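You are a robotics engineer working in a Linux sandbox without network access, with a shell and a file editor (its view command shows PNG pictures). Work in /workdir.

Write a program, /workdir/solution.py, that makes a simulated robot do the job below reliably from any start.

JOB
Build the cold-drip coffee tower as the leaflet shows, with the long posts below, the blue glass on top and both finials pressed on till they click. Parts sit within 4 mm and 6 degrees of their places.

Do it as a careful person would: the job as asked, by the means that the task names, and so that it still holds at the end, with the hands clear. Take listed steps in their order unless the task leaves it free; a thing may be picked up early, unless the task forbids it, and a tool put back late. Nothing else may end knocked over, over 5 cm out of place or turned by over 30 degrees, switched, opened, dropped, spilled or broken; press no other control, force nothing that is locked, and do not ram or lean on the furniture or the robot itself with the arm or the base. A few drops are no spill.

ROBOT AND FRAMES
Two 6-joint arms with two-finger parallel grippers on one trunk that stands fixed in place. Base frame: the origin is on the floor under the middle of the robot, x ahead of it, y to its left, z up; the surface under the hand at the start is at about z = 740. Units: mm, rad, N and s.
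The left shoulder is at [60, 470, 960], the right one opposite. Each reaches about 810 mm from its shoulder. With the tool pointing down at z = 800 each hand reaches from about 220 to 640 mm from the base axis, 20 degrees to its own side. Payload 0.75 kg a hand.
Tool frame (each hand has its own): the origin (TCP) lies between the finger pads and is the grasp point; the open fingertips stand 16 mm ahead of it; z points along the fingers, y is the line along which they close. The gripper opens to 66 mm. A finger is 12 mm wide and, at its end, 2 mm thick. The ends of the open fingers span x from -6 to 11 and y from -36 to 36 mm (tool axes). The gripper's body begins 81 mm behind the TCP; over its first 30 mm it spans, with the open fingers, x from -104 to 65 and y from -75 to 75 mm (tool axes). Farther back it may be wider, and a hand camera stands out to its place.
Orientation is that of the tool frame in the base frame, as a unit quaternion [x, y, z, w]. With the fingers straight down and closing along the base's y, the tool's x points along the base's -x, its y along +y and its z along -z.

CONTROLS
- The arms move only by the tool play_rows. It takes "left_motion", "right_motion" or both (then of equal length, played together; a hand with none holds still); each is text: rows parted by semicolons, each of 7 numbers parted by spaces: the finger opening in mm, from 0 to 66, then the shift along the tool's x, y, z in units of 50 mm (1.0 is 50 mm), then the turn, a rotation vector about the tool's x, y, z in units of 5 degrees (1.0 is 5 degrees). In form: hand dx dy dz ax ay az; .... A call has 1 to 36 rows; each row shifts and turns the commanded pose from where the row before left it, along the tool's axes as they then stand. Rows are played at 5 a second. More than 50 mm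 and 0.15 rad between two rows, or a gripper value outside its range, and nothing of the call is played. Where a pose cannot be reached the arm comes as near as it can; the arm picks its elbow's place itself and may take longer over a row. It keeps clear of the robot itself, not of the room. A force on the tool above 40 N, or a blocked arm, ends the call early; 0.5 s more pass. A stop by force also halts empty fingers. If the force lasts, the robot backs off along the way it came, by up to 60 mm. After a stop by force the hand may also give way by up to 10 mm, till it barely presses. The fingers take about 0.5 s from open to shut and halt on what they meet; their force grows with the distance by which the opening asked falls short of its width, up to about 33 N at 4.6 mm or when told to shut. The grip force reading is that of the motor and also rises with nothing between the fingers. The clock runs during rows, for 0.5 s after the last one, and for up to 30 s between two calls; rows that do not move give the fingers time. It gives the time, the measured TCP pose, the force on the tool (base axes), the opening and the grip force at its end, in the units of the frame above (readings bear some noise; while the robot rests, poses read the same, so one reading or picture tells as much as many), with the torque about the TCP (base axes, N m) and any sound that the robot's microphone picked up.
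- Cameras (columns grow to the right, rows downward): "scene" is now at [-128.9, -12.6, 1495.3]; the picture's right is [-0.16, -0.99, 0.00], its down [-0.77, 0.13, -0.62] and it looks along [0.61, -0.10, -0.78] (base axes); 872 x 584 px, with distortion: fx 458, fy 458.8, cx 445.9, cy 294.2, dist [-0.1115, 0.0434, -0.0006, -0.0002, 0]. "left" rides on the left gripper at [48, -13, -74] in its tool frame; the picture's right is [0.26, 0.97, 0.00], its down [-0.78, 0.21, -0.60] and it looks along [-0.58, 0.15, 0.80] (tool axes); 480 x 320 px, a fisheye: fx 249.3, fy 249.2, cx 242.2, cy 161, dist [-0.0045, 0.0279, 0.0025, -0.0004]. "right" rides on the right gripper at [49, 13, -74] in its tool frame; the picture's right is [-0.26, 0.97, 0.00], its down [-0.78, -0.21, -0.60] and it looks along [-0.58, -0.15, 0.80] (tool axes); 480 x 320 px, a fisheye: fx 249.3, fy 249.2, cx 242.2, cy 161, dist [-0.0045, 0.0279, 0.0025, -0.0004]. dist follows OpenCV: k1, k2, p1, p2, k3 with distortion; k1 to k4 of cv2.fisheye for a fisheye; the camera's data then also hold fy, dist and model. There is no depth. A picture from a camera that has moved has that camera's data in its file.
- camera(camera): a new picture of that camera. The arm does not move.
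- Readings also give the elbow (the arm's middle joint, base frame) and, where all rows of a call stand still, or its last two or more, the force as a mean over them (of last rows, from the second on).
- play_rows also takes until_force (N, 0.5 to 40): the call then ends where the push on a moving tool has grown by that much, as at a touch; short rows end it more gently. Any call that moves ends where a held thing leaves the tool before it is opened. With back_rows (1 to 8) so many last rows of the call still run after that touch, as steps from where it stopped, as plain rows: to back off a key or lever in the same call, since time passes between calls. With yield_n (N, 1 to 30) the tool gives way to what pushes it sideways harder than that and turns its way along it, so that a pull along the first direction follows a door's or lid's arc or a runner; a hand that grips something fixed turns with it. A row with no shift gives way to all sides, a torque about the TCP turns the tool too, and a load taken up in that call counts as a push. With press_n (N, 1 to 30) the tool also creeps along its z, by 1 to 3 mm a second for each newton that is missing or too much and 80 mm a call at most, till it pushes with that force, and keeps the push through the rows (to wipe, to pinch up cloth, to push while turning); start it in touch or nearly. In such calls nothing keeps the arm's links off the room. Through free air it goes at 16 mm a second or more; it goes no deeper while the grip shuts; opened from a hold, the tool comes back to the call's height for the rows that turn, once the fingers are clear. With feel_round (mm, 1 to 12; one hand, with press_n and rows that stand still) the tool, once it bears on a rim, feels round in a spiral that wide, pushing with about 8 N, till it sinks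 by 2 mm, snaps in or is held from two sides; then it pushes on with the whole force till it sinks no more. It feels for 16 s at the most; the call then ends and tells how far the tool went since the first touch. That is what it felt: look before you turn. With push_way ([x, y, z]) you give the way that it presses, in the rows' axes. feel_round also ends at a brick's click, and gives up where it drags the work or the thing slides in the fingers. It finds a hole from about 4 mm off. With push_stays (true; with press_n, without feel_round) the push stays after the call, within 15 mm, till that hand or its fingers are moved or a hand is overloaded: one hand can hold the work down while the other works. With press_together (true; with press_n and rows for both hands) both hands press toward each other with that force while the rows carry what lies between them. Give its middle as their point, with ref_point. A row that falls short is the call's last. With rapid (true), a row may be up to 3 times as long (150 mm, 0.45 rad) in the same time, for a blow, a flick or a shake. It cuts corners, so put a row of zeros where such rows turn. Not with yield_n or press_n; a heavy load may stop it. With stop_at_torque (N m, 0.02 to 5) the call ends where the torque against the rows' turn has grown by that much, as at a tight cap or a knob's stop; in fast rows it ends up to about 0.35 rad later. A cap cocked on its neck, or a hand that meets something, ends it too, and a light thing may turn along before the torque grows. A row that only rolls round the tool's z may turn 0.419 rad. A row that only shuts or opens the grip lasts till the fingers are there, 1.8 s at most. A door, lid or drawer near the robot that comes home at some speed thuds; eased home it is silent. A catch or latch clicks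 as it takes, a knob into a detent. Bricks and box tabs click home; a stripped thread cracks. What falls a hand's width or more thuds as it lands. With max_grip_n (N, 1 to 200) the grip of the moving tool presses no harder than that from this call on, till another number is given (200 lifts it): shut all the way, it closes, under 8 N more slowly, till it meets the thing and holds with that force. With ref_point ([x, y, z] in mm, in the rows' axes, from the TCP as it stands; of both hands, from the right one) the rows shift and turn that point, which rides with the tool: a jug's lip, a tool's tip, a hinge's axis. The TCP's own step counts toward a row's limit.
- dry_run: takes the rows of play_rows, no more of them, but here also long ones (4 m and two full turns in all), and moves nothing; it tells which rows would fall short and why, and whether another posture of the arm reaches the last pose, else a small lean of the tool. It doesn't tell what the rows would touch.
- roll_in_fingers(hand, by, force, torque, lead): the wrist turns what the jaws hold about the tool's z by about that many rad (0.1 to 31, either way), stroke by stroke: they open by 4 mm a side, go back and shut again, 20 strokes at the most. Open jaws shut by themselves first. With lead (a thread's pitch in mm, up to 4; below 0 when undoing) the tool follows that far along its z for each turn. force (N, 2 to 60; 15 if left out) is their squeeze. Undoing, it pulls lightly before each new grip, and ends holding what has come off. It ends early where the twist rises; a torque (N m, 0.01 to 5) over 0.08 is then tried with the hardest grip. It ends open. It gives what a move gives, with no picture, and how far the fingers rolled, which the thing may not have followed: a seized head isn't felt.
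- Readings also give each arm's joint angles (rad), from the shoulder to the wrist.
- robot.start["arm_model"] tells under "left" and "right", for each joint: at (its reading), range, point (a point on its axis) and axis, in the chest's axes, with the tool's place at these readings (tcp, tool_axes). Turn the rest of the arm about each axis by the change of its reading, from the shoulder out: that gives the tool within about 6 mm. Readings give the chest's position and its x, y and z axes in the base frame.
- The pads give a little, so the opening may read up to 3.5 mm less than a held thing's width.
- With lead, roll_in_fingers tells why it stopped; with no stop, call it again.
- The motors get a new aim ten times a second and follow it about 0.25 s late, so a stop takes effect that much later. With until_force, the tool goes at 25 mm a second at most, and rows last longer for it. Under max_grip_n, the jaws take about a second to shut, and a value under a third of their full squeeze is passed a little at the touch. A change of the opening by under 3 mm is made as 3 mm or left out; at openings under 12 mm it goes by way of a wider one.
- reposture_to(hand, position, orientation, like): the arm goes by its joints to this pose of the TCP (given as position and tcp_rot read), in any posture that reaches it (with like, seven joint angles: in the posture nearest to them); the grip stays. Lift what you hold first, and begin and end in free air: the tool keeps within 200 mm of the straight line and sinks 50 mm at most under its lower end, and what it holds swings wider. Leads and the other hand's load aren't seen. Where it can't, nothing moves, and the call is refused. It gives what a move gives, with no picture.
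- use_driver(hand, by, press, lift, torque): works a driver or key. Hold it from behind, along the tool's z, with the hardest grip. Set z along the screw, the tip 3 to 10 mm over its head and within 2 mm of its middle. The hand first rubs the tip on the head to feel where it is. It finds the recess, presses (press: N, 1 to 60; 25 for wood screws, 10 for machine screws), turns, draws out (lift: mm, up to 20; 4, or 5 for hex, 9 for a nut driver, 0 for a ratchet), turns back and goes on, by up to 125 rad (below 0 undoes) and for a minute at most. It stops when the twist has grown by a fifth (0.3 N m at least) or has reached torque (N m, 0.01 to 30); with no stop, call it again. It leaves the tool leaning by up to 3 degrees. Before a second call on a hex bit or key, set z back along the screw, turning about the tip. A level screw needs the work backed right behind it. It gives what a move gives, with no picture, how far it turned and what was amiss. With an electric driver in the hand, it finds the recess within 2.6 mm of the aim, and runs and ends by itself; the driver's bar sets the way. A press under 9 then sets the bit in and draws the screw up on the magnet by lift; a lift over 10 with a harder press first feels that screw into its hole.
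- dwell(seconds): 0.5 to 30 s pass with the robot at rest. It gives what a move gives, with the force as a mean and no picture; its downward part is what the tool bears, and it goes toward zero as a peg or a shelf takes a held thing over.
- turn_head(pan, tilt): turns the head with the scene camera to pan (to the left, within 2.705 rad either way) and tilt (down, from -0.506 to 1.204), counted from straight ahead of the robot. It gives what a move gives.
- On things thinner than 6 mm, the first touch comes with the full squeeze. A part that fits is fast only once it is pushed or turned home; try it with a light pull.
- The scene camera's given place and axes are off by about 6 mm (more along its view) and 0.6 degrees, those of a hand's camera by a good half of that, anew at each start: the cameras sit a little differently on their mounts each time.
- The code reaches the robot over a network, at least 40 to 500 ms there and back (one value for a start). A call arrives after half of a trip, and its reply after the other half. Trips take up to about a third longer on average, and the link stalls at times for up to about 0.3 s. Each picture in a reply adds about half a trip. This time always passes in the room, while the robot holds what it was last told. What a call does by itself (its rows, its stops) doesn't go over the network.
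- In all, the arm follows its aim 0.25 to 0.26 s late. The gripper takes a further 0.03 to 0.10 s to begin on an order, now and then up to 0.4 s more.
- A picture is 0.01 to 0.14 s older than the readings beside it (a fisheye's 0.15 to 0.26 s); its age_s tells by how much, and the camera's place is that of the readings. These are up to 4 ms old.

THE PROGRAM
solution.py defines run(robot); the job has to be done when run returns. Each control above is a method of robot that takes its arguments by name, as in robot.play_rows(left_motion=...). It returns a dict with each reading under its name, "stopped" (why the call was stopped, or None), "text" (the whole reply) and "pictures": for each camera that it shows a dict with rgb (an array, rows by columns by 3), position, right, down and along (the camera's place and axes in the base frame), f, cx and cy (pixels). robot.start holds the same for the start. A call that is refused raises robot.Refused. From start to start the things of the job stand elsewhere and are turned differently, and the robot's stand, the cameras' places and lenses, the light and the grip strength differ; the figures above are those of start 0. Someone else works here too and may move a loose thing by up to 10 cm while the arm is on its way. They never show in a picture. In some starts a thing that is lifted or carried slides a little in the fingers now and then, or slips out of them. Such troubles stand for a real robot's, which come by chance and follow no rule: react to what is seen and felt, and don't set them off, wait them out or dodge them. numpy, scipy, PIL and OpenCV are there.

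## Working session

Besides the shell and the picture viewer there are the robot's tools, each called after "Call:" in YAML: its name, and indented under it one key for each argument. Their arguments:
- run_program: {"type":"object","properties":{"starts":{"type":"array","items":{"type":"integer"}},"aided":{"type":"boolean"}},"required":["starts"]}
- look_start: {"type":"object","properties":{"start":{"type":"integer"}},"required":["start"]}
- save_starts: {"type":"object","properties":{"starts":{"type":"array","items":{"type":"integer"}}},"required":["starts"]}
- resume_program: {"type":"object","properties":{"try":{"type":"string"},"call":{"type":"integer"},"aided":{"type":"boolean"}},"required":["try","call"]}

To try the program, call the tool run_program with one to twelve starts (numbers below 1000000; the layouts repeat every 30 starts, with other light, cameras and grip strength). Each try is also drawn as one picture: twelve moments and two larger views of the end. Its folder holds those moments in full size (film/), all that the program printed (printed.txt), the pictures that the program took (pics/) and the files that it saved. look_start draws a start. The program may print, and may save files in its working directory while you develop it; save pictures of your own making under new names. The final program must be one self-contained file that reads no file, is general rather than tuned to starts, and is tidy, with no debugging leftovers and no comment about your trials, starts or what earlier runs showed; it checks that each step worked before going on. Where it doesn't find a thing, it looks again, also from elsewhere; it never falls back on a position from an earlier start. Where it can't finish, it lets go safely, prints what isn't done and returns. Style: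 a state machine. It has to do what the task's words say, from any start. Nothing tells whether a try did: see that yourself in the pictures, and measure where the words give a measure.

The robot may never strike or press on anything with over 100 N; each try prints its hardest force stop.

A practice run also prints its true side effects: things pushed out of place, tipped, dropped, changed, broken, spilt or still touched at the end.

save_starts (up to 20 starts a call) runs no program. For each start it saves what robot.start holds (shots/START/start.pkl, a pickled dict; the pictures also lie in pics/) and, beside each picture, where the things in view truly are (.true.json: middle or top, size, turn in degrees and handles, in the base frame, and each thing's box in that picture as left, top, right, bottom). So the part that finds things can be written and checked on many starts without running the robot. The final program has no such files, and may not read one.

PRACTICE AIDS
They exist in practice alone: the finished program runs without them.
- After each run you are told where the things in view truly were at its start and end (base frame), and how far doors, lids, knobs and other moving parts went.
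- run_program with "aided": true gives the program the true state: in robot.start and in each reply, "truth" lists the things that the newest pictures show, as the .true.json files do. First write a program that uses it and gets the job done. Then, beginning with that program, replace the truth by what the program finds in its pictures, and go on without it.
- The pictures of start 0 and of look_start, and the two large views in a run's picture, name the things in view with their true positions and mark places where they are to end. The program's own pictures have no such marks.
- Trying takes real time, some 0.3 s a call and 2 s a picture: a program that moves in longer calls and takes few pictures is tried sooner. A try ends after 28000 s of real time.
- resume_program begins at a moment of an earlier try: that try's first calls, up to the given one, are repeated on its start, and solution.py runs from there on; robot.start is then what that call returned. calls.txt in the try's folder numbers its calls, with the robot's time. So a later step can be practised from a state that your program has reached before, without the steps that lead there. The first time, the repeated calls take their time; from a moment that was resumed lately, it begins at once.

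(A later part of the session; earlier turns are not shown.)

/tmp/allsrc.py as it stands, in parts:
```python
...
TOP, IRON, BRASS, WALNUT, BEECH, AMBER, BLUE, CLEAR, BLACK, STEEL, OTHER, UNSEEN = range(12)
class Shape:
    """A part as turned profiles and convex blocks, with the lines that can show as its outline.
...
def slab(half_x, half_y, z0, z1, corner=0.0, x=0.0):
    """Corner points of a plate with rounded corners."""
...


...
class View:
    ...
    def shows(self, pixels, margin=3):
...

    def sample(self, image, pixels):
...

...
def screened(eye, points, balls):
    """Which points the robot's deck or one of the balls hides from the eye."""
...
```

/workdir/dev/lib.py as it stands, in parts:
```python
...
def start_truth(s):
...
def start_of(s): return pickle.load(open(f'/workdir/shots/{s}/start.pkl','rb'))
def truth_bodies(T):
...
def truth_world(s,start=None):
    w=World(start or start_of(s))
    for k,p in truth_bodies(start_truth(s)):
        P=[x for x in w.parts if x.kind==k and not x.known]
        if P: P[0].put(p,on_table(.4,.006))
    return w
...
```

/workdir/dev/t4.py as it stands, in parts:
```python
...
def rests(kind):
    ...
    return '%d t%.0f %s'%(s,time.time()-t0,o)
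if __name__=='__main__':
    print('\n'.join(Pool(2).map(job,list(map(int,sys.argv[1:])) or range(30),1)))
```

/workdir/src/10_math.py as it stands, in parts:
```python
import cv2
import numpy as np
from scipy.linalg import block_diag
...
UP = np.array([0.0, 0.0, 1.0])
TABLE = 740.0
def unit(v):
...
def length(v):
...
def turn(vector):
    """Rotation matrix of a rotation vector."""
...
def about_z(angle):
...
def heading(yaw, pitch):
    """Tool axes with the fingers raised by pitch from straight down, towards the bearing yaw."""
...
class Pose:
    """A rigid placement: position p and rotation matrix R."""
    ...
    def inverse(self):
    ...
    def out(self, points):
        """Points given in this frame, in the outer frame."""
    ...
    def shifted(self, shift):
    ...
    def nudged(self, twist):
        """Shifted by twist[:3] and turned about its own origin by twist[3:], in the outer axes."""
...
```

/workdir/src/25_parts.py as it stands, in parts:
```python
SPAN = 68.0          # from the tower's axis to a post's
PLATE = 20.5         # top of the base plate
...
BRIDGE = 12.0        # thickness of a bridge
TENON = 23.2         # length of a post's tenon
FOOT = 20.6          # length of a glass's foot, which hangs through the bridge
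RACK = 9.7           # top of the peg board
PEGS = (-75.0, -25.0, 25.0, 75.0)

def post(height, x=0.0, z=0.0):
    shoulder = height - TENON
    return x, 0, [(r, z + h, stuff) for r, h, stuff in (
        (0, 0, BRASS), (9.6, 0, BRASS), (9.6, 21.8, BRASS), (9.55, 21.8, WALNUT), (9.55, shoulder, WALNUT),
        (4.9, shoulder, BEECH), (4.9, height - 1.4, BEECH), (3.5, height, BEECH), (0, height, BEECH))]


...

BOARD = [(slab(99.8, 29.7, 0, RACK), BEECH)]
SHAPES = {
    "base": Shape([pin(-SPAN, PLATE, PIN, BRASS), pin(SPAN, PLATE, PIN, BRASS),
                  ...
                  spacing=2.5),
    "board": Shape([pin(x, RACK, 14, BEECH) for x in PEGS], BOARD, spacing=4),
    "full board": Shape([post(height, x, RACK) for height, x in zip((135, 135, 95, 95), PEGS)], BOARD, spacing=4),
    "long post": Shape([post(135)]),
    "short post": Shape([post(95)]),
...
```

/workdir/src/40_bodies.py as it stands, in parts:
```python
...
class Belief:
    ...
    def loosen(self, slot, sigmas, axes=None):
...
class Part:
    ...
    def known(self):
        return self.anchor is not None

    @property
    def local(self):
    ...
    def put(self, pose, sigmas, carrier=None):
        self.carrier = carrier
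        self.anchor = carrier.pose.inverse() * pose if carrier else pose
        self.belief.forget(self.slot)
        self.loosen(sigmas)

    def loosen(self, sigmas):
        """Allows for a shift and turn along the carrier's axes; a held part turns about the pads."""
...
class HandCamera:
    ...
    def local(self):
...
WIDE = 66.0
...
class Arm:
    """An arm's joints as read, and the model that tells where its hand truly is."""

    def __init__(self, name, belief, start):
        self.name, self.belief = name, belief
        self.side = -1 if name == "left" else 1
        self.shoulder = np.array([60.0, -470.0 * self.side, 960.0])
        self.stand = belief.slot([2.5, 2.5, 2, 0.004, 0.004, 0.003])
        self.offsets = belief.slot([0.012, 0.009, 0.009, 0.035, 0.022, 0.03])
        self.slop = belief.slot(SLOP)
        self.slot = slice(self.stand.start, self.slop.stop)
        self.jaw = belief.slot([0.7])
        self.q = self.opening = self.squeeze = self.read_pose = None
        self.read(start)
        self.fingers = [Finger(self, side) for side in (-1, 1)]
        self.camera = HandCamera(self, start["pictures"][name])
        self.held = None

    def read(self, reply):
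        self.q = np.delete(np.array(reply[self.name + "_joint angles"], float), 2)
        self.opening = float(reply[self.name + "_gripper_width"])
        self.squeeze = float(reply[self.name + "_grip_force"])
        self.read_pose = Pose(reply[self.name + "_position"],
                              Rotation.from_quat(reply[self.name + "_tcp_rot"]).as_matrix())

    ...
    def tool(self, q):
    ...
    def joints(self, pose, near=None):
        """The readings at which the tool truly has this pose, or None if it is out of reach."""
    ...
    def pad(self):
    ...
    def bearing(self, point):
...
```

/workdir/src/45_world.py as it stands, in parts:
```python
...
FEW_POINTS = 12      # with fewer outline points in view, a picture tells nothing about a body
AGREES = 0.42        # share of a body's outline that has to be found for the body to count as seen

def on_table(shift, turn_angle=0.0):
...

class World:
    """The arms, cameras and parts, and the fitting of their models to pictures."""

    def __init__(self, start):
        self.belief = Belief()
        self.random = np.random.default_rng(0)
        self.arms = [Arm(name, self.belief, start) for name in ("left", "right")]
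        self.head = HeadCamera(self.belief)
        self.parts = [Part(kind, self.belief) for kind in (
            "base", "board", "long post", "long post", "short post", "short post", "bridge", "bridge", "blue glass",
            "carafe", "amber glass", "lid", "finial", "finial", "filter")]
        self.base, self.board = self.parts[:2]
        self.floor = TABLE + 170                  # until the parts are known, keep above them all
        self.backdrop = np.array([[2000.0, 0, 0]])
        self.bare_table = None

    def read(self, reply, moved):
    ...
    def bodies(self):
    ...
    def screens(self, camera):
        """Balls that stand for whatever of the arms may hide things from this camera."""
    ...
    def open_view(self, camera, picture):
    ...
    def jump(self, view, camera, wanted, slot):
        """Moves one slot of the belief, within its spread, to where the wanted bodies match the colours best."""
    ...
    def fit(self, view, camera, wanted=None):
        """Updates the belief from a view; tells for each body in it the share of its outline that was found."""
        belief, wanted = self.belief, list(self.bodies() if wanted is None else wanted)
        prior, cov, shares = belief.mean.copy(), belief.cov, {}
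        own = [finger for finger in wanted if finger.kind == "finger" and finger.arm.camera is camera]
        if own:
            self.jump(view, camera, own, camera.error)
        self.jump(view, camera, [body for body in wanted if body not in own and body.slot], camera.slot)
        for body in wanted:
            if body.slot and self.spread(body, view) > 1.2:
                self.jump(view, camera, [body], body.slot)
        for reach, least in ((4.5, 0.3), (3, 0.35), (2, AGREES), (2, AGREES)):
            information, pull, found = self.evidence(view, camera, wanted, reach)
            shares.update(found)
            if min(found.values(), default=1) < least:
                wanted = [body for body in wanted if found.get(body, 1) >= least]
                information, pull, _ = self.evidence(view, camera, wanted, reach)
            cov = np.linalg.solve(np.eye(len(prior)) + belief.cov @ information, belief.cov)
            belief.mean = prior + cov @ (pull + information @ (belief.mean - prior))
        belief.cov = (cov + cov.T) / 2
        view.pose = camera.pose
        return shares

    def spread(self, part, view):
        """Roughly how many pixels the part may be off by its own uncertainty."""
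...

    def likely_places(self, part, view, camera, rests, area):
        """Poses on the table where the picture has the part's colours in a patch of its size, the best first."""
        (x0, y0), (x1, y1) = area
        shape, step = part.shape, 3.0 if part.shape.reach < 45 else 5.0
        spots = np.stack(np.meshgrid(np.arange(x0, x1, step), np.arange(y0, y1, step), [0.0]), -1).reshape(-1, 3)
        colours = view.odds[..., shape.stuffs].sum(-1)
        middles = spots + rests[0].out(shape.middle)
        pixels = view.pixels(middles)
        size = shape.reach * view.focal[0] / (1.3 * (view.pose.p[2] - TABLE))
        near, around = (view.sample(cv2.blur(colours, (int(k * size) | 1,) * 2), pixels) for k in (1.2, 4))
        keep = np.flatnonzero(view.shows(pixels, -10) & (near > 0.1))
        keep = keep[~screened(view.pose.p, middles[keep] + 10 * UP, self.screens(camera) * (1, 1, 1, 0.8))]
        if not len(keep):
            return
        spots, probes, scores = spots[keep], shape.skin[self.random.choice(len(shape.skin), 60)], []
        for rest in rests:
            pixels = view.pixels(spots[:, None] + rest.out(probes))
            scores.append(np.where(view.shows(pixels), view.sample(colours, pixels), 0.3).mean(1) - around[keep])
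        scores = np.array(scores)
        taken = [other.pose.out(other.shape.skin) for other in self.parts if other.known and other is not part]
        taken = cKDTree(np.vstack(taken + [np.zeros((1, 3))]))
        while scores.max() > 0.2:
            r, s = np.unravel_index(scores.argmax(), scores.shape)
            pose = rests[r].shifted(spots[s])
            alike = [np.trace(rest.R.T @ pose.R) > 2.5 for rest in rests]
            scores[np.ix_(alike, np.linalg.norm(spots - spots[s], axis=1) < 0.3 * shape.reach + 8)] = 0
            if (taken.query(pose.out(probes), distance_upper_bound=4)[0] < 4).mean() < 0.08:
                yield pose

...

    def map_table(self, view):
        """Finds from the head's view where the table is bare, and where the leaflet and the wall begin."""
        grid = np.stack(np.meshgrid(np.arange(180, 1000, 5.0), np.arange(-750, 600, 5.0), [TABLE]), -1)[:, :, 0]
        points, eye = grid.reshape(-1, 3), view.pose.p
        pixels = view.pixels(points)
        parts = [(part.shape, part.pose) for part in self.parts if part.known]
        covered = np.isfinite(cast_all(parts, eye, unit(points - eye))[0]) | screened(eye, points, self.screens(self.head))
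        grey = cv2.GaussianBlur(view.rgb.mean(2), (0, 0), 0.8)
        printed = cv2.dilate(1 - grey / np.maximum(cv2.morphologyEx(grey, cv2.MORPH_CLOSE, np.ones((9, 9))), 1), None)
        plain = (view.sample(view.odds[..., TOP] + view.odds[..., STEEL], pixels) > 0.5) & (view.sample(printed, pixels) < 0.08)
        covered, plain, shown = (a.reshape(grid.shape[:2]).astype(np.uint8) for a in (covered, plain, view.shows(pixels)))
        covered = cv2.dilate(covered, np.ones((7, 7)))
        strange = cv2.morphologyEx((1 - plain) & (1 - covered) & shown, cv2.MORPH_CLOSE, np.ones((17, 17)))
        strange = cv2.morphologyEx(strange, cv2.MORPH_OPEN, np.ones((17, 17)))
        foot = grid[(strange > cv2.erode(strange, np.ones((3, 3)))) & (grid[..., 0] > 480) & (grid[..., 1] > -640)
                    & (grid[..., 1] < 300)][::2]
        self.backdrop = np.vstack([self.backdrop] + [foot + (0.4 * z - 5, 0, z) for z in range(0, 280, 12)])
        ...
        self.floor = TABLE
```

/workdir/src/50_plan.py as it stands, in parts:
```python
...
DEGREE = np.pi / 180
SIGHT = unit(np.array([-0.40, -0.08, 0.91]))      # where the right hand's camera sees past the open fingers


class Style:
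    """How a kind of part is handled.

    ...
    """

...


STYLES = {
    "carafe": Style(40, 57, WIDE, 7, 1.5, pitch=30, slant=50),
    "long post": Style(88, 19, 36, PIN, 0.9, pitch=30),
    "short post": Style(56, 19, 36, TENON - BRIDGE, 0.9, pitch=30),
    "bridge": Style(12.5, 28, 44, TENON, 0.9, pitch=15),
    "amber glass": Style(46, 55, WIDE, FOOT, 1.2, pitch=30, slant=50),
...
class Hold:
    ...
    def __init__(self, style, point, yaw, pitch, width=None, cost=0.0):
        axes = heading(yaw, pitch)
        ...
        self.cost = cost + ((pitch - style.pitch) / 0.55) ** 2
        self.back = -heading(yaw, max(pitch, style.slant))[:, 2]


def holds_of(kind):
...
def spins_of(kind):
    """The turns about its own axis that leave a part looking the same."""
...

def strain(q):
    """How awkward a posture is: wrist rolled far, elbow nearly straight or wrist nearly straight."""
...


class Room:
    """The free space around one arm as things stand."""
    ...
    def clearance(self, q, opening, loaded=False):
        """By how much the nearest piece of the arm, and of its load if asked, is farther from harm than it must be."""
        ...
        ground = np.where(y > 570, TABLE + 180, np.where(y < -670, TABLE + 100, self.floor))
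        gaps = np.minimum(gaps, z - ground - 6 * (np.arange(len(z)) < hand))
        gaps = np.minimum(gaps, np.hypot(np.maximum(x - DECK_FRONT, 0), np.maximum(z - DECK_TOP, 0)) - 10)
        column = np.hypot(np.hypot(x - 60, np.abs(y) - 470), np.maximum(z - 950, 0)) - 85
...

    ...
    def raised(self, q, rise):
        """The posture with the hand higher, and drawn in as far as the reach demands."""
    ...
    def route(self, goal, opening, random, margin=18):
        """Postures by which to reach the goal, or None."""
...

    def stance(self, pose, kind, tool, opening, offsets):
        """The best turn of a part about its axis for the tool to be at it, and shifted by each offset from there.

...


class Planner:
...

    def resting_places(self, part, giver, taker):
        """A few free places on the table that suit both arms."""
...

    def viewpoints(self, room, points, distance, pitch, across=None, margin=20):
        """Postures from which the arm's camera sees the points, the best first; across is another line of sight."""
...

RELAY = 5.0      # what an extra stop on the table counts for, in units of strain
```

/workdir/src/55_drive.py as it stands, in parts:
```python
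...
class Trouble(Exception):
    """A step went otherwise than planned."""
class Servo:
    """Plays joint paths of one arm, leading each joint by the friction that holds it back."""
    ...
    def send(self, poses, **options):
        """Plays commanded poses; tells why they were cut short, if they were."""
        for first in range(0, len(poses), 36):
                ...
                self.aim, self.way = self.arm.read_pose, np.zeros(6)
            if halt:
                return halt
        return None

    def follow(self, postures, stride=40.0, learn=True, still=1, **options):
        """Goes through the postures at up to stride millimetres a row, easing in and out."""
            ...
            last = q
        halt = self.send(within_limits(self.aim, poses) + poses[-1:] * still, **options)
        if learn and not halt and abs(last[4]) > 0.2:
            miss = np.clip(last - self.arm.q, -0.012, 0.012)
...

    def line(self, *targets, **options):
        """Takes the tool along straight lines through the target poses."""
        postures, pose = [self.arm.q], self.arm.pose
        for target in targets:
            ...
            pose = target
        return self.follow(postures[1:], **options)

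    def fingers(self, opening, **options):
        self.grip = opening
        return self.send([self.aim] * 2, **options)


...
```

View /workdir/pics/a.png

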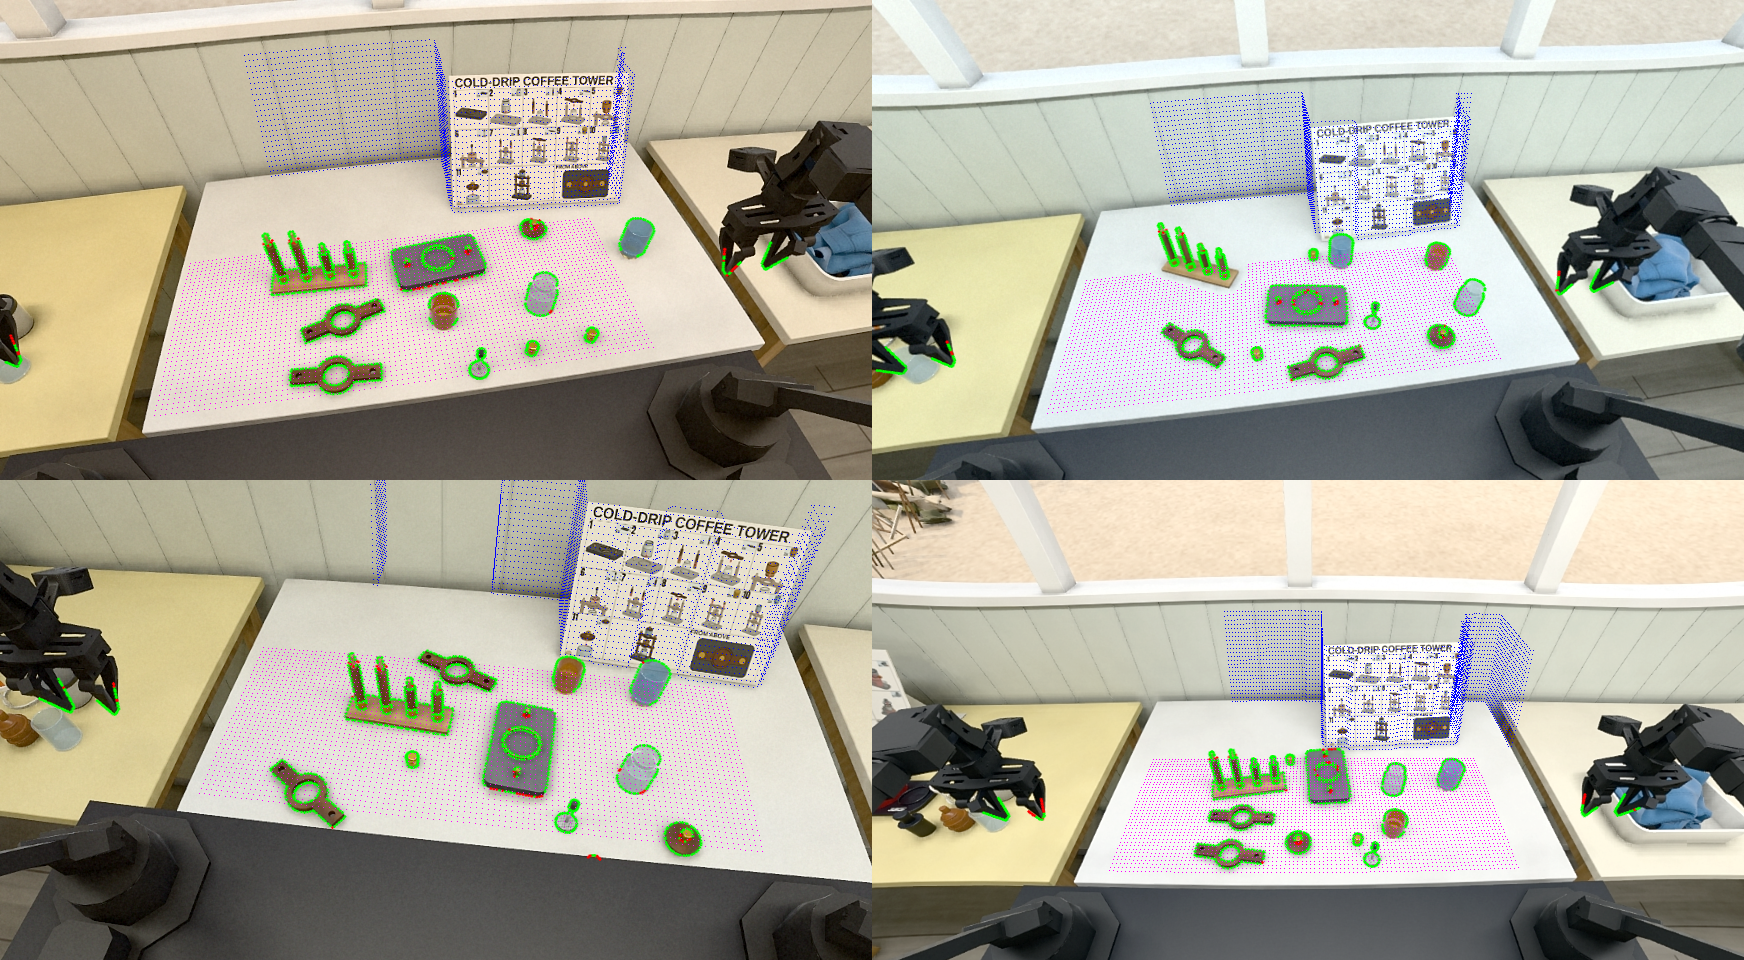

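```bash
cd /workdir; python3 - <<'E'
def sub(p,a,b,n=1):
    s=open(p).read(); assert s.count(a)>=1,(p,a); open(p,'w').write(s.replace(a,b) if n==0 else s.replace(a,b,n))
# parts
sub('src/25_parts.py','''    "full board": Shape([post(height, x, RACK) for height, x in zip((135, 135, 95, 95), PEGS)], BOARD, spacing=4),\n''','')
sub('src/25_parts.py','''BOARD = [(slab(99.8, 29.7, 0, RACK), BEECH)]\n''','')
sub('src/25_parts.py','''for x in PEGS], BOARD, spacing=4)''','''for x in PEGS], [(slab(99.8, 29.7, 0, RACK), BEECH)], spacing=4)''')
sub('src/25_parts.py','''def post(height, x=0.0, z=0.0):
    shoulder = height - TENON
    return x, 0, [(r, z + h, stuff) for r, h, stuff in (
        (0, 0, BRASS), (9.6, 0, BRASS), (9.6, 21.8, BRASS), (9.55, 21.8, WALNUT), (9.55, shoulder, WALNUT),
        (4.9, shoulder, BEECH), (4.9, height - 1.4, BEECH), (3.5, height, BEECH), (0, height, BEECH))]
''','''def post(height):
    shoulder = height - TENON
    return 0, 0, [(0, 0, BRASS), (9.6, 0, BRASS), (9.6, 21.8, BRASS), (9.55, 21.8, WALNUT), (9.55, shoulder, WALNUT),
                  (4.9, shoulder, BEECH), (4.9, height - 1.4, BEECH), (3.5, height, BEECH), (0, height, BEECH)]
''')
sub('src/40_bodies.py','''        return self.anchor is not None
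''','''        return self.anchor is not None and (self.carrier is None or self.carrier.known)
''')
sub('src/40_bodies.py','''        self.carrier = carrier
        self.anchor = carrier.pose.inverse() * pose if carrier else pose
''','''        """Believes the part to be at this pose in the carrier's frame."""
        self.anchor, self.carrier = pose, carrier
''')
sub('src/40_bodies.py','''    """An arm's joints as read, and the model that tells where its hand truly is."""
''','''    """An arm's joints as read, and the model that tells where its hand truly is."""

    known = True
''')
sub('src/40_bodies.py','''        self.held = None
''','''        self.held = None
        self.calibrated = False
''')
sub('src/45_world.py','''        self.base, self.board = self.parts[:2]
''','''        self.base, self.board = self.parts[:2]
        for part, x in zip(self.parts[2:6], PEGS):
            part.put(Pose((x, 0, RACK)), np.array([0.3, 0.3, 0.1, 0.008, 0.008, 0]), self.board)
''')
s=open('src/45_world.py').read()
i=s.index('    def likely_places');j=s.index('    def map_table')
s=s[:i]+'''    def group(self, part):
        """The part and those that stand on it."""
        return [part] + [rider for rider in self.parts if rider.carrier is part]

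    def likely_places(self, part, view, camera, rests):
        """Poses on the table where the picture has the part's colours in a patch of its size, the best first."""
        (x0, y0), (x1, y1) = TABLE_AREA
        shape, group = part.shape, self.group(part)
        step = 3.0 if shape.reach < 45 else 5.0
        spots = np.stack(np.meshgrid(np.arange(x0, x1, step), np.arange(y0, y1, step), [0.0]), -1).reshape(-1, 3)
        colours = view.odds[..., sorted({stuff for member in group for stuff in member.shape.stuffs})].sum(-1)
        middles = spots + rests[0].out(shape.middle)
        pixels = view.pixels(middles)
        size = shape.reach * view.focal[0] / (1.3 * (view.pose.p[2] - TABLE))
        near, around = (view.sample(cv2.blur(colours, (int(k * size) | 1,) * 2), pixels) for k in (1.2, 4))
        keep = np.flatnonzero(view.shows(pixels, -10) & (near > 0.1))
        keep = keep[~screened(view.pose.p, middles[keep] + 10 * UP, self.screens(camera) * (1, 1, 1, 0.8))]
        if not len(keep):
            return
        skin = np.vstack([shape.skin] + [rider.local.out(rider.shape.skin) for rider in group[1:]])
        spots, probes, scores = spots[keep], skin[self.random.choice(len(skin), 60)], []
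        for rest in rests:
            pixels = view.pixels(spots[:, None] + rest.out(probes))
            scores.append(np.where(view.shows(pixels), view.sample(colours, pixels), 0.3).mean(1) - around[keep])
        scores = np.array(scores)
        taken = [other.pose.out(other.shape.skin) for other in self.parts if other.known and other not in group]
        taken = cKDTree(np.vstack(taken + [np.zeros((1, 3))]))
        while scores.max() > 0.2:
            r, s = np.unravel_index(scores.argmax(), scores.shape)
            pose = rests[r].shifted(spots[s])
            alike = [np.trace(rest.R.T @ pose.R) > 2.5 for rest in rests]
            scores[np.ix_(alike, np.linalg.norm(spots - spots[s], axis=1) < 0.3 * shape.reach + 8)] = 0
            if (taken.query(pose.out(probes), distance_upper_bound=4)[0] < 4).mean() < 0.08:
                yield pose

    def find(self, part, view, camera, rests):
        """Searches a view for the part in one of the resting poses; on success the belief holds it there."""
        belief, best, group = self.belief, (0.6, None), self.group(part)
        before = belief.mean.copy(), belief.cov.copy(), part.anchor, part.carrier
        for _, pose in zip(range(8), self.likely_places(part, view, camera, rests)):
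            part.put(pose, on_table(5, 0.1 * (len(rests) > 1)))
            shares = self.fit(view, camera, group)
            share = np.mean(list(shares.values())) if part in shares else 0
            if share > best[0]:
                best = share, part.pose
            belief.mean, belief.cov, part.anchor, part.carrier = before[0].copy(), before[1].copy(), *before[2:]
            if share > 0.85:
                break
        view.pose = camera.pose
        if best[1] is not None:
            part.put(best[1], on_table(5, 0.05 * (len(rests) > 1)))
        return best[1] is not None

'''+s[j:]
s=s.replace('''AGREES = 0.42 ''','''TABLE_AREA = (185, -640), (790, 480)
AGREES = 0.42 ''')
s=s.replace('''class World:''','''def standing(kind):
    """The poses in which a part may stand at the table's origin."""
    count, sweep = {"base": (18, np.pi), "bridge": (24, np.pi), "board": (48, 2 * np.pi)}.get(kind, (1, 0))
    return [Pose(TABLE * UP, about_z(sweep * k / count)) for k in range(count)]


class World:''')
s=s.replace('''        belief, wanted = self.belief, list(self.bodies() if wanted is None else wanted)
''','''        belief = self.belief
        if wanted is None:
            wanted = [body for body in self.bodies() if body.slot or body.arm.calibrated or body.arm.camera is camera]
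''')
s=s.replace('''            if body.slot and self.spread(body, view) > 1.2:
                self.jump(view, camera, [body], body.slot)''','''            if body.slot and self.spread(body, view) > 1.2:
                self.jump(view, camera, self.group(body), body.slot)''')
open('src/45_world.py','w').write(s)

# planner
sub('src/50_plan.py','''        self.back = -heading(yaw, max(pitch, style.slant))[:, 2]
''','''        self.back = -axes.T @ heading(yaw, max(pitch, style.slant))[:, 2]

    def beside(self, tool, back=0.0, rise=0.0):
        """The tool's pose drawn back along its way of approach, and raised."""
        return tool.shifted(back * tool.R @ self.back + rise * UP)
''')
s=open('src/50_plan.py').read()
i=s.index('    def stance(');j=s.index('    def resting_places')
s=s[:i]+'''    def stance(self, pose, kind, hold, tool, offsets):
        """The best turn of a part about its axis for the tool to be at it, and at each (back, rise) from there.

        tool is the tool's pose in the part's frame. Returns a Stance, or None.
        """
        options = []
        for spin in spins_of(kind):
            q = self.arm.joints(pose * spin * tool)
            if q is not None and abs(q[3]) < 1.45:
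                options.append((strain(q), spin, q))
        best = None
        for cost, spin, q in sorted(options, key=lambda option: option[0]):
            if best and cost > best.cost:
                break
            postures = [q] + [self.arm.joints(hold.beside(pose * spin * tool, *offset), q) for offset in offsets]
            if any(p is None or p[4] * q[4] < 0 or abs(p[4]) < 0.15 or abs(p[3]) > 1.55 for p in postures):
                continue
            gaps = [self.clearance(p, hold.opening) for p in postures]
            cost = max(map(strain, postures)) + (max(0, 20 - min(gaps[1:])) / 14) ** 2
            if min(gaps) > -0.5 and (not best or cost < best.cost):
                best = Stance(cost, spin, postures)
        return best


class Planner:
    """Chooses arms, holds, resting places and viewpoints."""

    def __init__(self, world):
        self.world = world

    def room(self, arm, part):
        """The room of an arm that handles a part, supposing that the other arm makes way."""
        return Room(self.world, arm, [part], np.zeros((0, 4)))

    def taking(self, room, part, hold):
        return room.stance(part.pose, part.kind, hold, hold.tool, ((APPROACH, 0), (25, 0), (0, lift_of(part))))

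    def setting(self, room, part, hold, place, entry, tool=None):
        return room.stance(place, part.kind, hold, tool or hold.tool, ((0, entry + HOVER), (25, 0), (APPROACH, 0)))

    def transfer(self, part, seat):
        """The cheapest way to bring a part to a seat, or None.

        Where no hold suits both ends, the part is first set down on the table, to be taken anew.
        """
        holds, entry, takings, settings = holds_of(part.kind), STYLES[part.kind].entry, {}, {}
        rooms = {arm: self.room(arm, part) for arm in self.world.arms}
        for arm, room in rooms.items():
            for hold in holds:
                for found, table in ((self.taking(room, part, hold), takings),
                                     (self.setting(room, part, hold, seat, entry), settings)):
                    if found:
                        table[arm, hold] = found.cost + hold.cost / 2
        plans = [Plan(takings[key] + settings[key], part, *key, None) for key in takings if key in settings]
        if takings and settings and min((plan.cost for plan in plans), default=99) > RELAY + min(settings.values()):
            first, second = (sorted(table, key=table.get)[:4] for table in (takings, settings))
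            for spot in self.resting_places(part, first[0][0], second[0][0]):
                ends = [min(((table[arm, hold] + hold.cost / 2 + found.cost, arm, hold) for arm, hold in keys
                             if (found := self.setting(rooms[arm], part, hold, spot, 0))),
                            key=lambda end: end[0], default=None)
                        for keys, table in ((first, takings), (second, settings))]
                if all(ends):
                    plans.append(Plan(RELAY + 0.5 * ends[0][0] + ends[1][0], part, *ends[0][1:], spot))
        return min(plans, key=lambda plan: plan.cost, default=None)

'''+s[j:]
s=s.replace('''

RELAY = 5.0      # what an extra stop on the table counts for, in units of strain
''','')
s=s.replace('''SIGHT = unit''','''RELAY = 5.0          # what an extra stop on the table counts for, in units of strain
APPROACH = 55.0      # how far from a part the hand first stops to look
HOVER = 22.0         # how far above the first possible touch a carried part first stops
SIGHT = unit''')
s=s.replace('''class Style:''','''Stance = namedtuple("Stance", "cost spin postures")
Plan = namedtuple("Plan", "cost part arm hold stop")      # stop: a resting place on the way, or None


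class Style:''')
s=s.replace('''def strain(q):''','''def lift_of(part):
    """How far a part is raised straight up when it is taken."""
    return 25.0 if part.carrier is None else 42.0


def strain(q):''')
open('src/50_plan.py','w').write(s)
sub('src/10_math.py','import cv2\n','from collections import namedtuple\n\nimport cv2\n')
sub('dev/lib.py','''        if P: P[0].put''','''        if P: P[0].put''')
E
cat > src/60_job.py <<'E'

# ---------------------------------------------------------------- the tower

LOWER = PLATE + 135 - TENON                # underside of the lower bridge, above the table
UPPER = LOWER + BRIDGE + 95 - TENON        # underside of the upper bridge
STEPS = (("carafe", PLATE), ("long post", PLATE), ("long post", PLATE), ("bridge", LOWER),
         ("amber glass", LOWER + BRIDGE - FOOT), ("filter", LOWER + BRIDGE - FOOT + 3),
         ("short post", LOWER + BRIDGE), ("short post", LOWER + BRIDGE), ("bridge", UPPER),
         ("finial", UPPER + BRIDGE), ("finial", UPPER + BRIDGE),
         ("blue glass", UPPER + BRIDGE - FOOT), ("lid", UPPER + BRIDGE - FOOT + 72.1))
PAIRED = ("long post", "short post", "finial")


class Tower:
    """The parts that stand on the base, in the leaflet's order, and the seat of the next one."""

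    def __init__(self, base):
        self.base, self.built = base, []

    @property
    def kind(self):
        return STEPS[len(self.built)][0]

    def open_sides(self):
        if self.kind not in PAIRED:
            return [0]
        return [side for side in (-1, 1) if not any(part.kind == self.kind and part.local.p[0] * side > 0
                                                    for part in self.built)]

    def place(self, side):
        """The next part's place by the leaflet, in the base's frame."""
        return Pose((side * SPAN, 0, STEPS[len(self.built)][1]))

    def seat(self, side):
        """The next part's pose that suits the parts below it, as they stand."""
        seat = self.place(side)
        posts = sorted([part for part in self.built if "post" in part.kind and part.kind != self.kind][-2:],
                       key=lambda part: part.local.p[0])
        tips = [part.local.out(part.shape.high * UP) for part in posts]
        if self.kind == "bridge":
            seat.p[:2], span = (tips[0] + tips[1])[:2] / 2, tips[1] - tips[0]
            seat.R = about_z(np.arctan2(span[1], span[0]))
        elif self.kind in ("short post", "finial"):
            seat.p[:2] = tips[side > 0][:2]
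        elif tips:
            seat.p[:2] = [part for part in self.built if part.kind not in PAIRED][-1].local.p[:2]
        return self.base.pose * seat


def offset_of(part, pose, seat):
    """How far a part at this pose lies beside the seat (a bridge at its worse hole), and how far above it."""
    if part.kind != "bridge":
        return length((pose.p - seat.p)[:2]), pose.p[2] - seat.p[2]
    holes = np.array([[-SPAN, 0, 0], [SPAN, 0, 0]])
    misses = pose.out(holes) - seat.out(holes * np.sign(pose.R[:, 0] @ seat.R[:, 0]))
    return np.linalg.norm(misses[:, :2], axis=1).max(), misses[:, 2].max()


# ---------------------------------------------------------------- the job

IN_HAND = np.array([1.5, 0.4, 1.5, 0.015, 0.05, 0.015])      # how a part may settle in the fingers
SEATED = np.array([0.8, 0.8, 1.5, 0.012, 0.012, 0.006])      # how a part may settle on its seat
SETBACKS = 8                                                  # troubles with one part before the job is given up


class Job:
    """The state machine: each state is a method that does its work and returns the next state."""

    def __init__(self, robot):
        self.robot = robot
        self.world = World(robot.start)
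        self.planner = Planner(self.world)
        self.tower = Tower(self.world.base)
        self.servos = {arm: Servo(robot, self.world, arm) for arm in self.world.arms}
        self.part = self.arm = self.hold = self.stop = self.spin = self.side = None
        self.setbacks = self.tries = 0

    def run(self):
        state = self.survey
        while state:
            try:
                state = state()
            except (Trouble, self.robot.Refused) as trouble:
                print("trouble:", trouble)
                self.setbacks += 1
                state = None if self.setbacks > SETBACKS else self.recover

    # ------------------------------------------------------------ states

    def survey(self):
        """Finds the parts with the head's camera, then lets each hand find its own true place among them."""
        world = self.world
        self.robot.turn_head(pan=-0.1, tilt=0.88)
        for arm in world.arms:
            self.park(arm)
        view = self.snap(world.head)
        self.search(view, world.head)
        world.fit(view, world.head)
        world.map_table(view)
        for arm in world.arms:
            near = np.array([260, -200.0 * arm.side, TABLE])
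            for target, distance, pitch in ((near + (170, 0, 0), 330, 0), (near, 240, 0), (self.centre(), 220, 40)):
                self.view_from(arm, target[None], distance, pitch * DEGREE)
                self.search(self.look(arm.camera)[0], arm.camera)
            arm.calibrated = True
            self.park(arm)
        return self.take_stock

    def take_stock(self):
        """Checks that the loose parts are where they were, and finds those that are not."""
        world = self.world
        if len(self.tower.built) == len(STEPS):
            return self.finish
        view, shares = self.look(world.head)
        self.search(view, world.head, [part for part in self.loose() if shares.get(part, 1) < AGREES])
        return self.choose if all(part.known for part in world.parts) else self.comb

    def comb(self):
        """Looks for missing parts with the hands' cameras, strip by strip."""
        for x, y in ((x, y) for x in (220, 420, 600) for y in (-450, -280, -110, 60, 230, 400)):
            if all(part.known for part in self.world.parts):
                return self.choose
            arm = self.world.arms[y < 0]
            if self.view_from(arm, np.array([[x, y, TABLE]]), 230, 0):
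                self.search(self.look(arm.camera)[0], arm.camera)
        raise Trouble("cannot find the " + ", ".join(part.kind for part in self.world.parts if not part.known))

    def choose(self):
        """Picks the part, arm and hold for the next step; of two seats the harder one comes first."""
        options = []
        for side in self.tower.open_sides():
            plans = [self.planner.transfer(part, self.tower.seat(side))
                     for part in self.loose() if part.kind == self.tower.kind]
            if any(plans):
                options.append((min(filter(None, plans), key=lambda plan: plan.cost), side))
        if not options:
            raise Trouble(f"no way to bring the {self.tower.kind} to its seat")
        (_, self.part, self.arm, self.hold, self.stop), self.side = max(options, key=lambda option: option[0].cost)
        return self.approach

    def approach(self):
        """Brings the open fingers round the part, looking at it on the way."""
        part, arm, hold, servo = self.part, self.arm, self.hold, self.servos[self.arm]
        stance = self.planner.taking(self.planner.room(arm, part), part, hold)
        self.travel(arm, stance.postures[1], hold.opening, stance.postures)
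        for back in (25, 0):
            view, shares = self.look(arm.camera)
            if shares.get(part, 0) < AGREES:
                self.search(view, arm.camera, [part])
                raise Trouble(f"the {part.kind} is not where it was")
            target = hold.beside(part.pose * stance.spin * hold.tool, back)
            servo.line(target, stride=14)
        if length(target.p - arm.pose.p) > 1.5:
            servo.line(target, stride=5)
        return self.grasp

    def grasp(self):
        """Shuts the fingers, lifts the part straight up and sees how it lies in them."""
        part, arm, servo = self.part, self.arm, self.servos[self.arm]
        servo.fingers(0)
        if not self.holding():
            raise Trouble(f"the fingers missed the {part.kind}")
        if part.carrier:
            part.carrier.loosen(on_table(1, 0.01))
        rise = lift_of(part)
        part.put(centred(arm.pose.inverse() * part.pose, arm.pad, part.kind), IN_HAND, arm)
        arm.held = part
        servo.line(arm.pose.shifted(rise * UP), stride=9)
        self.watch(arm)
        return self.carry

    def carry(self):
        """Brings the part above its seat, with the other hand's camera watching from the side."""
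        part, arm, hold, observer = self.part, self.arm, self.hold, self.world.other(self.arm)
        stance = self.planner.setting(self.planner.room(arm, part), part, hold, self.goal(), self.entry(),
                                      part.local.inverse())
        if not stance:
            raise Trouble(f"the {part.kind} cannot be set down as it is held")
        self.spin, self.tries = stance.spin, 0
        posted = not self.stop and self.post(observer, stance.postures)
        posted &= not self.travel(arm, stance.postures[1], 0, stance.postures)
        part.loosen(IN_HAND)
        if not self.stop and not posted:
            self.post(observer, stance.postures)
        return self.set_down if self.stop else self.align

    def set_down(self):
        """Stands the part on the table."""
        for height in (6, -1):
            self.watch(self.arm)
            self.servos[self.arm].line(self.tool_at(height), stride=7, learn=height > 0)
        self.let_go(Pose(self.stop.p + (self.part.pose.p - self.stop.p) * (1, 1, 0), (self.stop * self.spin).R),
                    on_table(2, 0.02), None)
        return self.take_stock

    def align(self):
        """Lowers the part to just above the first touch, until it is true to its seat."""
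        servo, style = self.servos[self.arm], STYLES[self.part.kind]
        self.watch(*self.world.arms)
        for gap in (11, 4, 3, 4, 3):
            servo.line(self.tool_at(style.entry + gap), stride=6, still=2)
            self.watch(*self.world.arms)
            if gap < 5 and offset_of(self.part, self.part.pose, self.goal())[0] < style.play:
                break
        return self.insert

    def insert(self):
        """Tries the part a little way into its seat, and if it goes, all the way."""
        part, servo, entry = self.part, self.servos[self.arm], self.entry()
        for height in (max(entry - 7, 0), -1):
            servo.line(self.tool_at(height), stride=4, learn=False, still=2)
            self.jostle()
            self.watch(*self.world.arms)
            if offset_of(part, part.pose, self.goal())[1] > height + 3.5:
                return self.withdraw
        return self.press if part.kind == "finial" else self.release

    def withdraw(self):
        """Lifts a part that has not gone in, for another try."""
        self.tries += 1
        if self.tries > 5:
            raise Trouble(f"the {self.part.kind} does not go in")
        self.servos[self.arm].line(self.arm.pose.shifted(
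            (self.entry() + 12 - offset_of(self.part, self.part.pose, self.goal())[1]) * UP), stride=6, learn=False)
        self.jostle()
        return self.align

    def press(self):
        """Presses a finial home until it clicks."""
        return self.release

    def release(self):
        self.let_go(self.tower.place(self.side) * self.spin, SEATED, self.world.base)
        return self.inspect

    def inspect(self):
        """Checks with both hands' cameras that the part sits in its place."""
        part = self.part
        share = max(self.look(arm.camera)[1].get(part, 0) for arm in self.world.arms)
        beside, above = offset_of(part, part.local, self.tower.place(self.side))
        if share < AGREES or np.hypot(beside, above) > 3.5 or part.local.lean > 5 * DEGREE:
            raise Trouble(f"the {part.kind} does not sit in its place")
        self.tower.built.append(part)
        self.setbacks = 0
        return self.take_stock

    def recover(self):
        return None

    def finish(self):
        for arm in self.world.arms:
            self.park(arm)
        print("the tower is built")

    # ------------------------------------------------------------ looking

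    def snap(self, camera):
        return self.world.open_view(camera, self.robot.camera(camera=camera.name)["pictures"][camera.name])

    def look(self, camera):
        view = self.snap(camera)
        return view, self.world.fit(view, camera)

    def search(self, view, camera, doubted=()):
        """Searches a view for the parts that are missing or doubted."""
        world = self.world
        for part in world.parts:
            if part.anchor is None or part in doubted:
                if world.find(part, view, camera, standing(part.kind)):
                    world.fit(view, camera, world.group(part))

    def watch(self, *arms):
        """Looks at the held part, the holding hand first."""
        shares = [self.look(arm.camera)[1].get(self.part, 0) for arm in sorted(arms, key=lambda arm: not arm.held)]
        if not self.holding():
            raise Trouble(f"the {self.part.kind} has left the fingers")
        if max(shares) < AGREES:
            raise Trouble(f"the {self.part.kind} is not seen in the fingers")

    def view_from(self, arm, points, distance, pitch, across=None, busy=()):
        """Takes the arm to where its camera sees the points, clear of the busy postures of the other arm."""
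        other = self.world.other(arm)
        for balls in (np.vstack([other.balls(q, WIDE) for q in (other.q, *busy)]), None):
            for goal in self.planner.viewpoints(Room(self.world, arm, other=balls), points, distance, pitch, across)[:3]:
                if self.go(arm, goal, WIDE):
                    return True
            if busy:
                break
            self.park(other)
        return False

    def post(self, observer, busy):
        """Sets the other hand to watch the joint that is being made, across the holding hand's own view."""
        seat = self.goal().shifted(self.entry() * UP)
        points = seat.out([(x, 0, z) for z in (-5, 15) for x in ((-SPAN, SPAN) if self.part.kind == "bridge" else (0,))])
        across = seat.p - (self.arm.tool(busy[0]) * self.arm.camera.local).p
        return self.view_from(observer, points, 190 if self.part.kind == "bridge" else 150, 35 * DEGREE, across, busy)

    # ------------------------------------------------------------ moving

    def go(self, arm, goal, opening):
        """Takes the arm to a posture if there is a free way."""
        way = Room(self.world, arm, [self.part] * (arm is self.arm)).route(goal, max(opening, arm.opening) if not arm.held
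                                                                           else arm.opening, self.world.random)
        if way:
            self.servos[arm].grip = opening
            self.servos[arm].follow(way, still=2)
        return bool(way)

    def travel(self, arm, goal, opening, busy=()):
        """Takes the arm to a posture; tells whether the other arm had to make way, for it or for the busy postures."""
        other = self.world.other(arm)
        mine, theirs = np.vstack([arm.balls(q, WIDE) for q in (goal, *busy)]), other.balls(other.q, other.opening)
        apart = np.linalg.norm(mine[:, None, :3] - theirs[:, :3], axis=2) - mine[:, 3:] - theirs[:, 3]
        if apart.min() > 22 and self.go(arm, goal, opening):
            return False
        self.park(other)
        if not self.go(arm, goal, opening):
            raise Trouble(f"no free way for the {arm.name} arm")
        return True

    def park(self, arm):
        point = np.array([230, -520.0 * arm.side, 1020])
        goal = arm.joints(Pose(point, heading(arm.bearing(point), 0)))
        if np.abs(goal - arm.q).max() > 0.1 and not self.go(arm, goal, WIDE):
            raise Trouble(f"no free way back for the {arm.name} arm")

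    def let_go(self, pose, sigmas, carrier):
        """Opens the fingers and draws the hand back from the part, which is then believed at this pose."""
        arm, servo = self.arm, self.servos[self.arm]
        servo.fingers(self.hold.opening)
        arm.held = None
        self.part.put(pose, sigmas, carrier)
        servo.line(self.hold.beside(arm.pose, APPROACH), stride=14, still=2)

    # ------------------------------------------------------------ reckoning

    def loose(self):
        return [part for part in self.world.parts if part not in self.tower.built]

    def centre(self):
        return self.world.base.pose.p if self.world.base.known else np.array([480.0, -60.0, TABLE])

    def goal(self):
        return self.stop or self.tower.seat(self.side)

    def entry(self):
        return 0.0 if self.stop else STYLES[self.part.kind].entry

    def tool_at(self, height):
        """The tool's pose that has the held part this far above its goal."""
        return (self.goal() * self.spin * self.part.local.inverse()).shifted(height * UP)

    def holding(self):
        return -8 < self.arm.opening - self.hold.width < 3

    def jostle(self):
        """Allows for what a touch may have done to the held part and to the tower."""
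        self.part.loosen(IN_HAND * 0.7)
        self.world.base.loosen(on_table(0.3, 0.002))
        for part in self.tower.built:
            part.loosen(SEATED * (0.2, 0.2, 0, 0.2, 0.2, 0.2))


def centred(pose, pad, kind):
    """A part's pose in the tool frame once the fingers have drawn it square between them."""
    axes = pose.R[:, [2, 0] if kind == "bridge" else [2]].T
    twist = np.zeros(6)
    for axis in axes:
        if abs(axis[1]) < 0.2:
            twist[3:] -= axis[1] * unit(np.cross(axis, (0, 1, 0)))
    pose = Pose(pad).nudged(twist) * Pose(-pad) * pose
    return pose if kind == "bridge" else pose.shifted((0, pad[1] - pose.p[1], 0))


def run(robot):
    Job(robot).run()
E
python3 - <<'E'
def sub(p,a,b,n=1):
    s=open(p).read(); assert s.count(a)>=1,(p,a); open(p,'w').write(s.replace(a,b) if n==0 else s.replace(a,b,n))
sub('/workdir/src/55_drive.py','''        """Plays commanded poses; tells why they were cut short, if they were."""''','''        """Plays commanded poses."""''')
sub('/workdir/src/55_drive.py','''            if halt:
                return halt
        return None
''','''            if halt:
                raise Trouble(f"the {self.arm.name} arm stopped: {halt}")
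''')
sub('/workdir/src/55_drive.py','''        halt = self.send(within''','''        self.send(within''')
sub('/workdir/src/55_drive.py','''learn and not halt and''','''learn and''')
sub('/workdir/src/55_drive.py','''
        return halt

    def line''','''

    def line''')
sub('/workdir/src/55_drive.py','''        return self.follow(''','''        self.follow(''')
sub('/workdir/src/55_drive.py','''        return self.send([self.aim]''','''        self.send([self.aim]''')
sub('/workdir/dev/lib.py','''        P=[x for x in w.parts if x.kind==k and not x.known]
''','''        P=[x for x in w.parts if x.kind==k and x.anchor is None]
''')
sub('/workdir/dev/lib.py','''    for k,p in truth_bodies(start_truth(s)):
''','''    B=truth_bodies(start_truth(s));ps=[p for k,p in B if k=='long post'];qs=[p for k,p in B if k=='short post']
    B=[(k,p) for k,p in B if k!='board']+[('board',Pose(np.mean([p.p for p in ps+qs],0)*(1,1,0)+(0,0,740),ps[0].R))]
    for k,p in B:
''')
E
cat > dev/fake.py <<'E'
"""Runs the state machine against a faultless kinematic robot, with the eyes stubbed."""
from lib import *
from multiprocessing import Pool
class Fake:
    class Refused(Exception): pass
    def __init__(s,start):
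        s.start=start;s.r=dict(start);s.w=World(start);s.cmd={a.name:a.read_pose for a in s.w.arms};s.rows=0;s.calls=0;s.pics=0
    def turn_head(s,**k): pass
    def play_rows(s,**k):
        for a in s.w.arms:
            m=k.get(a.name+'_motion')
            if not m: continue
            for row in m.split(';'):
                v=np.array(row.split(),float);assert length(v[1:4])<=1.001 and length(v[4:])*5*DEGREE<.151
                s.cmd[a.name]=s.cmd[a.name]*Pose(v[1:4]*50,turn(v[4:]*5*DEGREE));s.rows+=1
                q=a.joints(s.cmd[a.name],a.q)
                if q is None: s.job.notes.append('IKFAIL');continue
                if np.abs(q-a.q).max()>.45: s.job.notes.append('JUMP%.1f'%np.abs(q-a.q).max())
                a.q=q
            p=a.tool(a.q);s.r=dict(s.r);s.calls+=1
            s.r.update({a.name+'_position':p.p,a.name+'_tcp_rot':Rotation.from_matrix(p.R).as_quat(),a.name+'_joint angles':np.insert(a.q,2,0),a.name+'_gripper_width':v[0] if v[0]>0 else s.job.hold.width,'stopped':None})
        return s.r
class Blind(Job):
    def __init__(s,robot,n):
        super().__init__(robot);robot.job=s;s.n=n;s.notes=[]
        for v in s.servos.values(): v.lead*=0
        w=s.world;w.fit=lambda *a,**k:{p:1 for p in w.parts};w.map_table=lambda v:s.map()
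    def snap(s,c): s.robot.pics+=1
    def search(s,*a):
        w=s.world
        if w.base.known: return
        for p,t in zip(w.parts,truth_world(s.n).parts):
            if t.carrier is None: p.put(t.pose,on_table(0))
    def map(s):
        w=s.world;t=truth_world(s.n);v=t.open_view(t.head,start_of(s.n)['pictures']['scene']);t.fit(v,t.head);t.map_table(v)
        w.bare_table=t.bare_table;w.floor=TABLE;w.backdrop=t.backdrop
        for t in start_truth(s.n):
            if 'leaf' in t['name']:
                P=Pose([*t['centre'][:2],740],about_z(np.radians(t['yaw']+90)))
                w.backdrop=P.out([(-100+.4*z,y,z) for z in range(0,280,12) for y in range(-210,211,10)])
    def choose(s):
        r=super().choose();h=s.hold
        s.notes.append('%s:%s%d%s'%(s.part.kind[:3],s.arm.name[0].upper(),round(np.degrees(np.arccos(-h.tool.R[2,2]))),'~'*(s.stop is not None)+'r'*(h.width==11.8)));return r
    def post(s,o,b):
        r=super().post(o,b)
        d=length(o.camera.pose.p-s.goal().p)
        if not r or d>280: s.notes.append('(obs %s %.0f)'%(r,d))
        return r
def job(n):
    t0=time.time();r=Fake(start_of(n));j=Blind(r,n)
    import io,contextlib
    with contextlib.redirect_stdout(io.StringIO()) as o: j.run()
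    return '%d t%.0f sim%.0f pics%d %s %s'%(n,time.time()-t0,r.rows*.2+r.calls*.8,r.pics,' '.join(j.notes),o.getvalue().replace('the tower is built','').strip())
if __name__=='__main__':
    for x in Pool(2).imap(job,list(map(int,sys.argv[1:])) or range(30),1): print(x,flush=True)
E
cd dev; export OMP_NUM_THREADS=1 OPENBLAS_NUM_THREADS=1; timeout 550 python3 fake.py 0 1 2 3
```

```text
0 t0 sim0 pics0  trouble: no free way back for the left arm
1 t0 sim0 pics0  trouble: no free way back for the left arm
2 t0 sim0 pics0  trouble: no free way back for the left arm
3 t0 sim0 pics0  trouble: no free way back for the left arm
```

```bash
cd /workdir; python3 - <<'E'
def sub(p,a,b,n=1):
    s=open(p).read(); assert s.count(a)>=1,(p,a); open(p,'w').write(s.replace(a,b) if n==0 else s.replace(a,b,n))
sub('/workdir/src/50_plan.py','''        gaps = np.minimum(gaps, z - ground - 6 * (np.arange(len(z)) < hand))
''','''        gaps[3:] = np.minimum(gaps, z - ground - 6 * (np.arange(len(z)) < hand))[3:]
''')
E
cd dev; export OMP_NUM_THREADS=1 OPENBLAS_NUM_THREADS=1; timeout 550 python3 fake.py 0 1 2 3
```

```text
0 t20 sim565 pics233 car:R10 lon:L30~ lon:R30 lon:L40 bri:R15 amb:R20 fil:R20 sho:L30~ sho:R30 sho:L30~ sho:R20 (obs True 307) (obs True 307) bri:R30r fin:R40 fin:R20 (obs True 305) blu:R50 lid:R30 
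1 t15 sim451 pics215 car:R50 lon:L30 lon:L30 bri:L15 (obs True 304) amb:L40 fil:R60 sho:L30 sho:L30 bri:L45 (obs True 299) fin:L40 fin:L40 blu:R70 lid:L30 
2 t11 sim147 pics52 car:R20 lon:L20~ lon:R20 (obs False 773) lon:L20~ lon:R30 trouble: no free way for the right arm
3 t10 sim344 pics168 car:R10 lon:L50 lon:L30 bri:R0 amb:R20 fil:R20 sho:L60 sho:L30 bri:R45 fin:R30 trouble: no way to bring the finial to its seat
```

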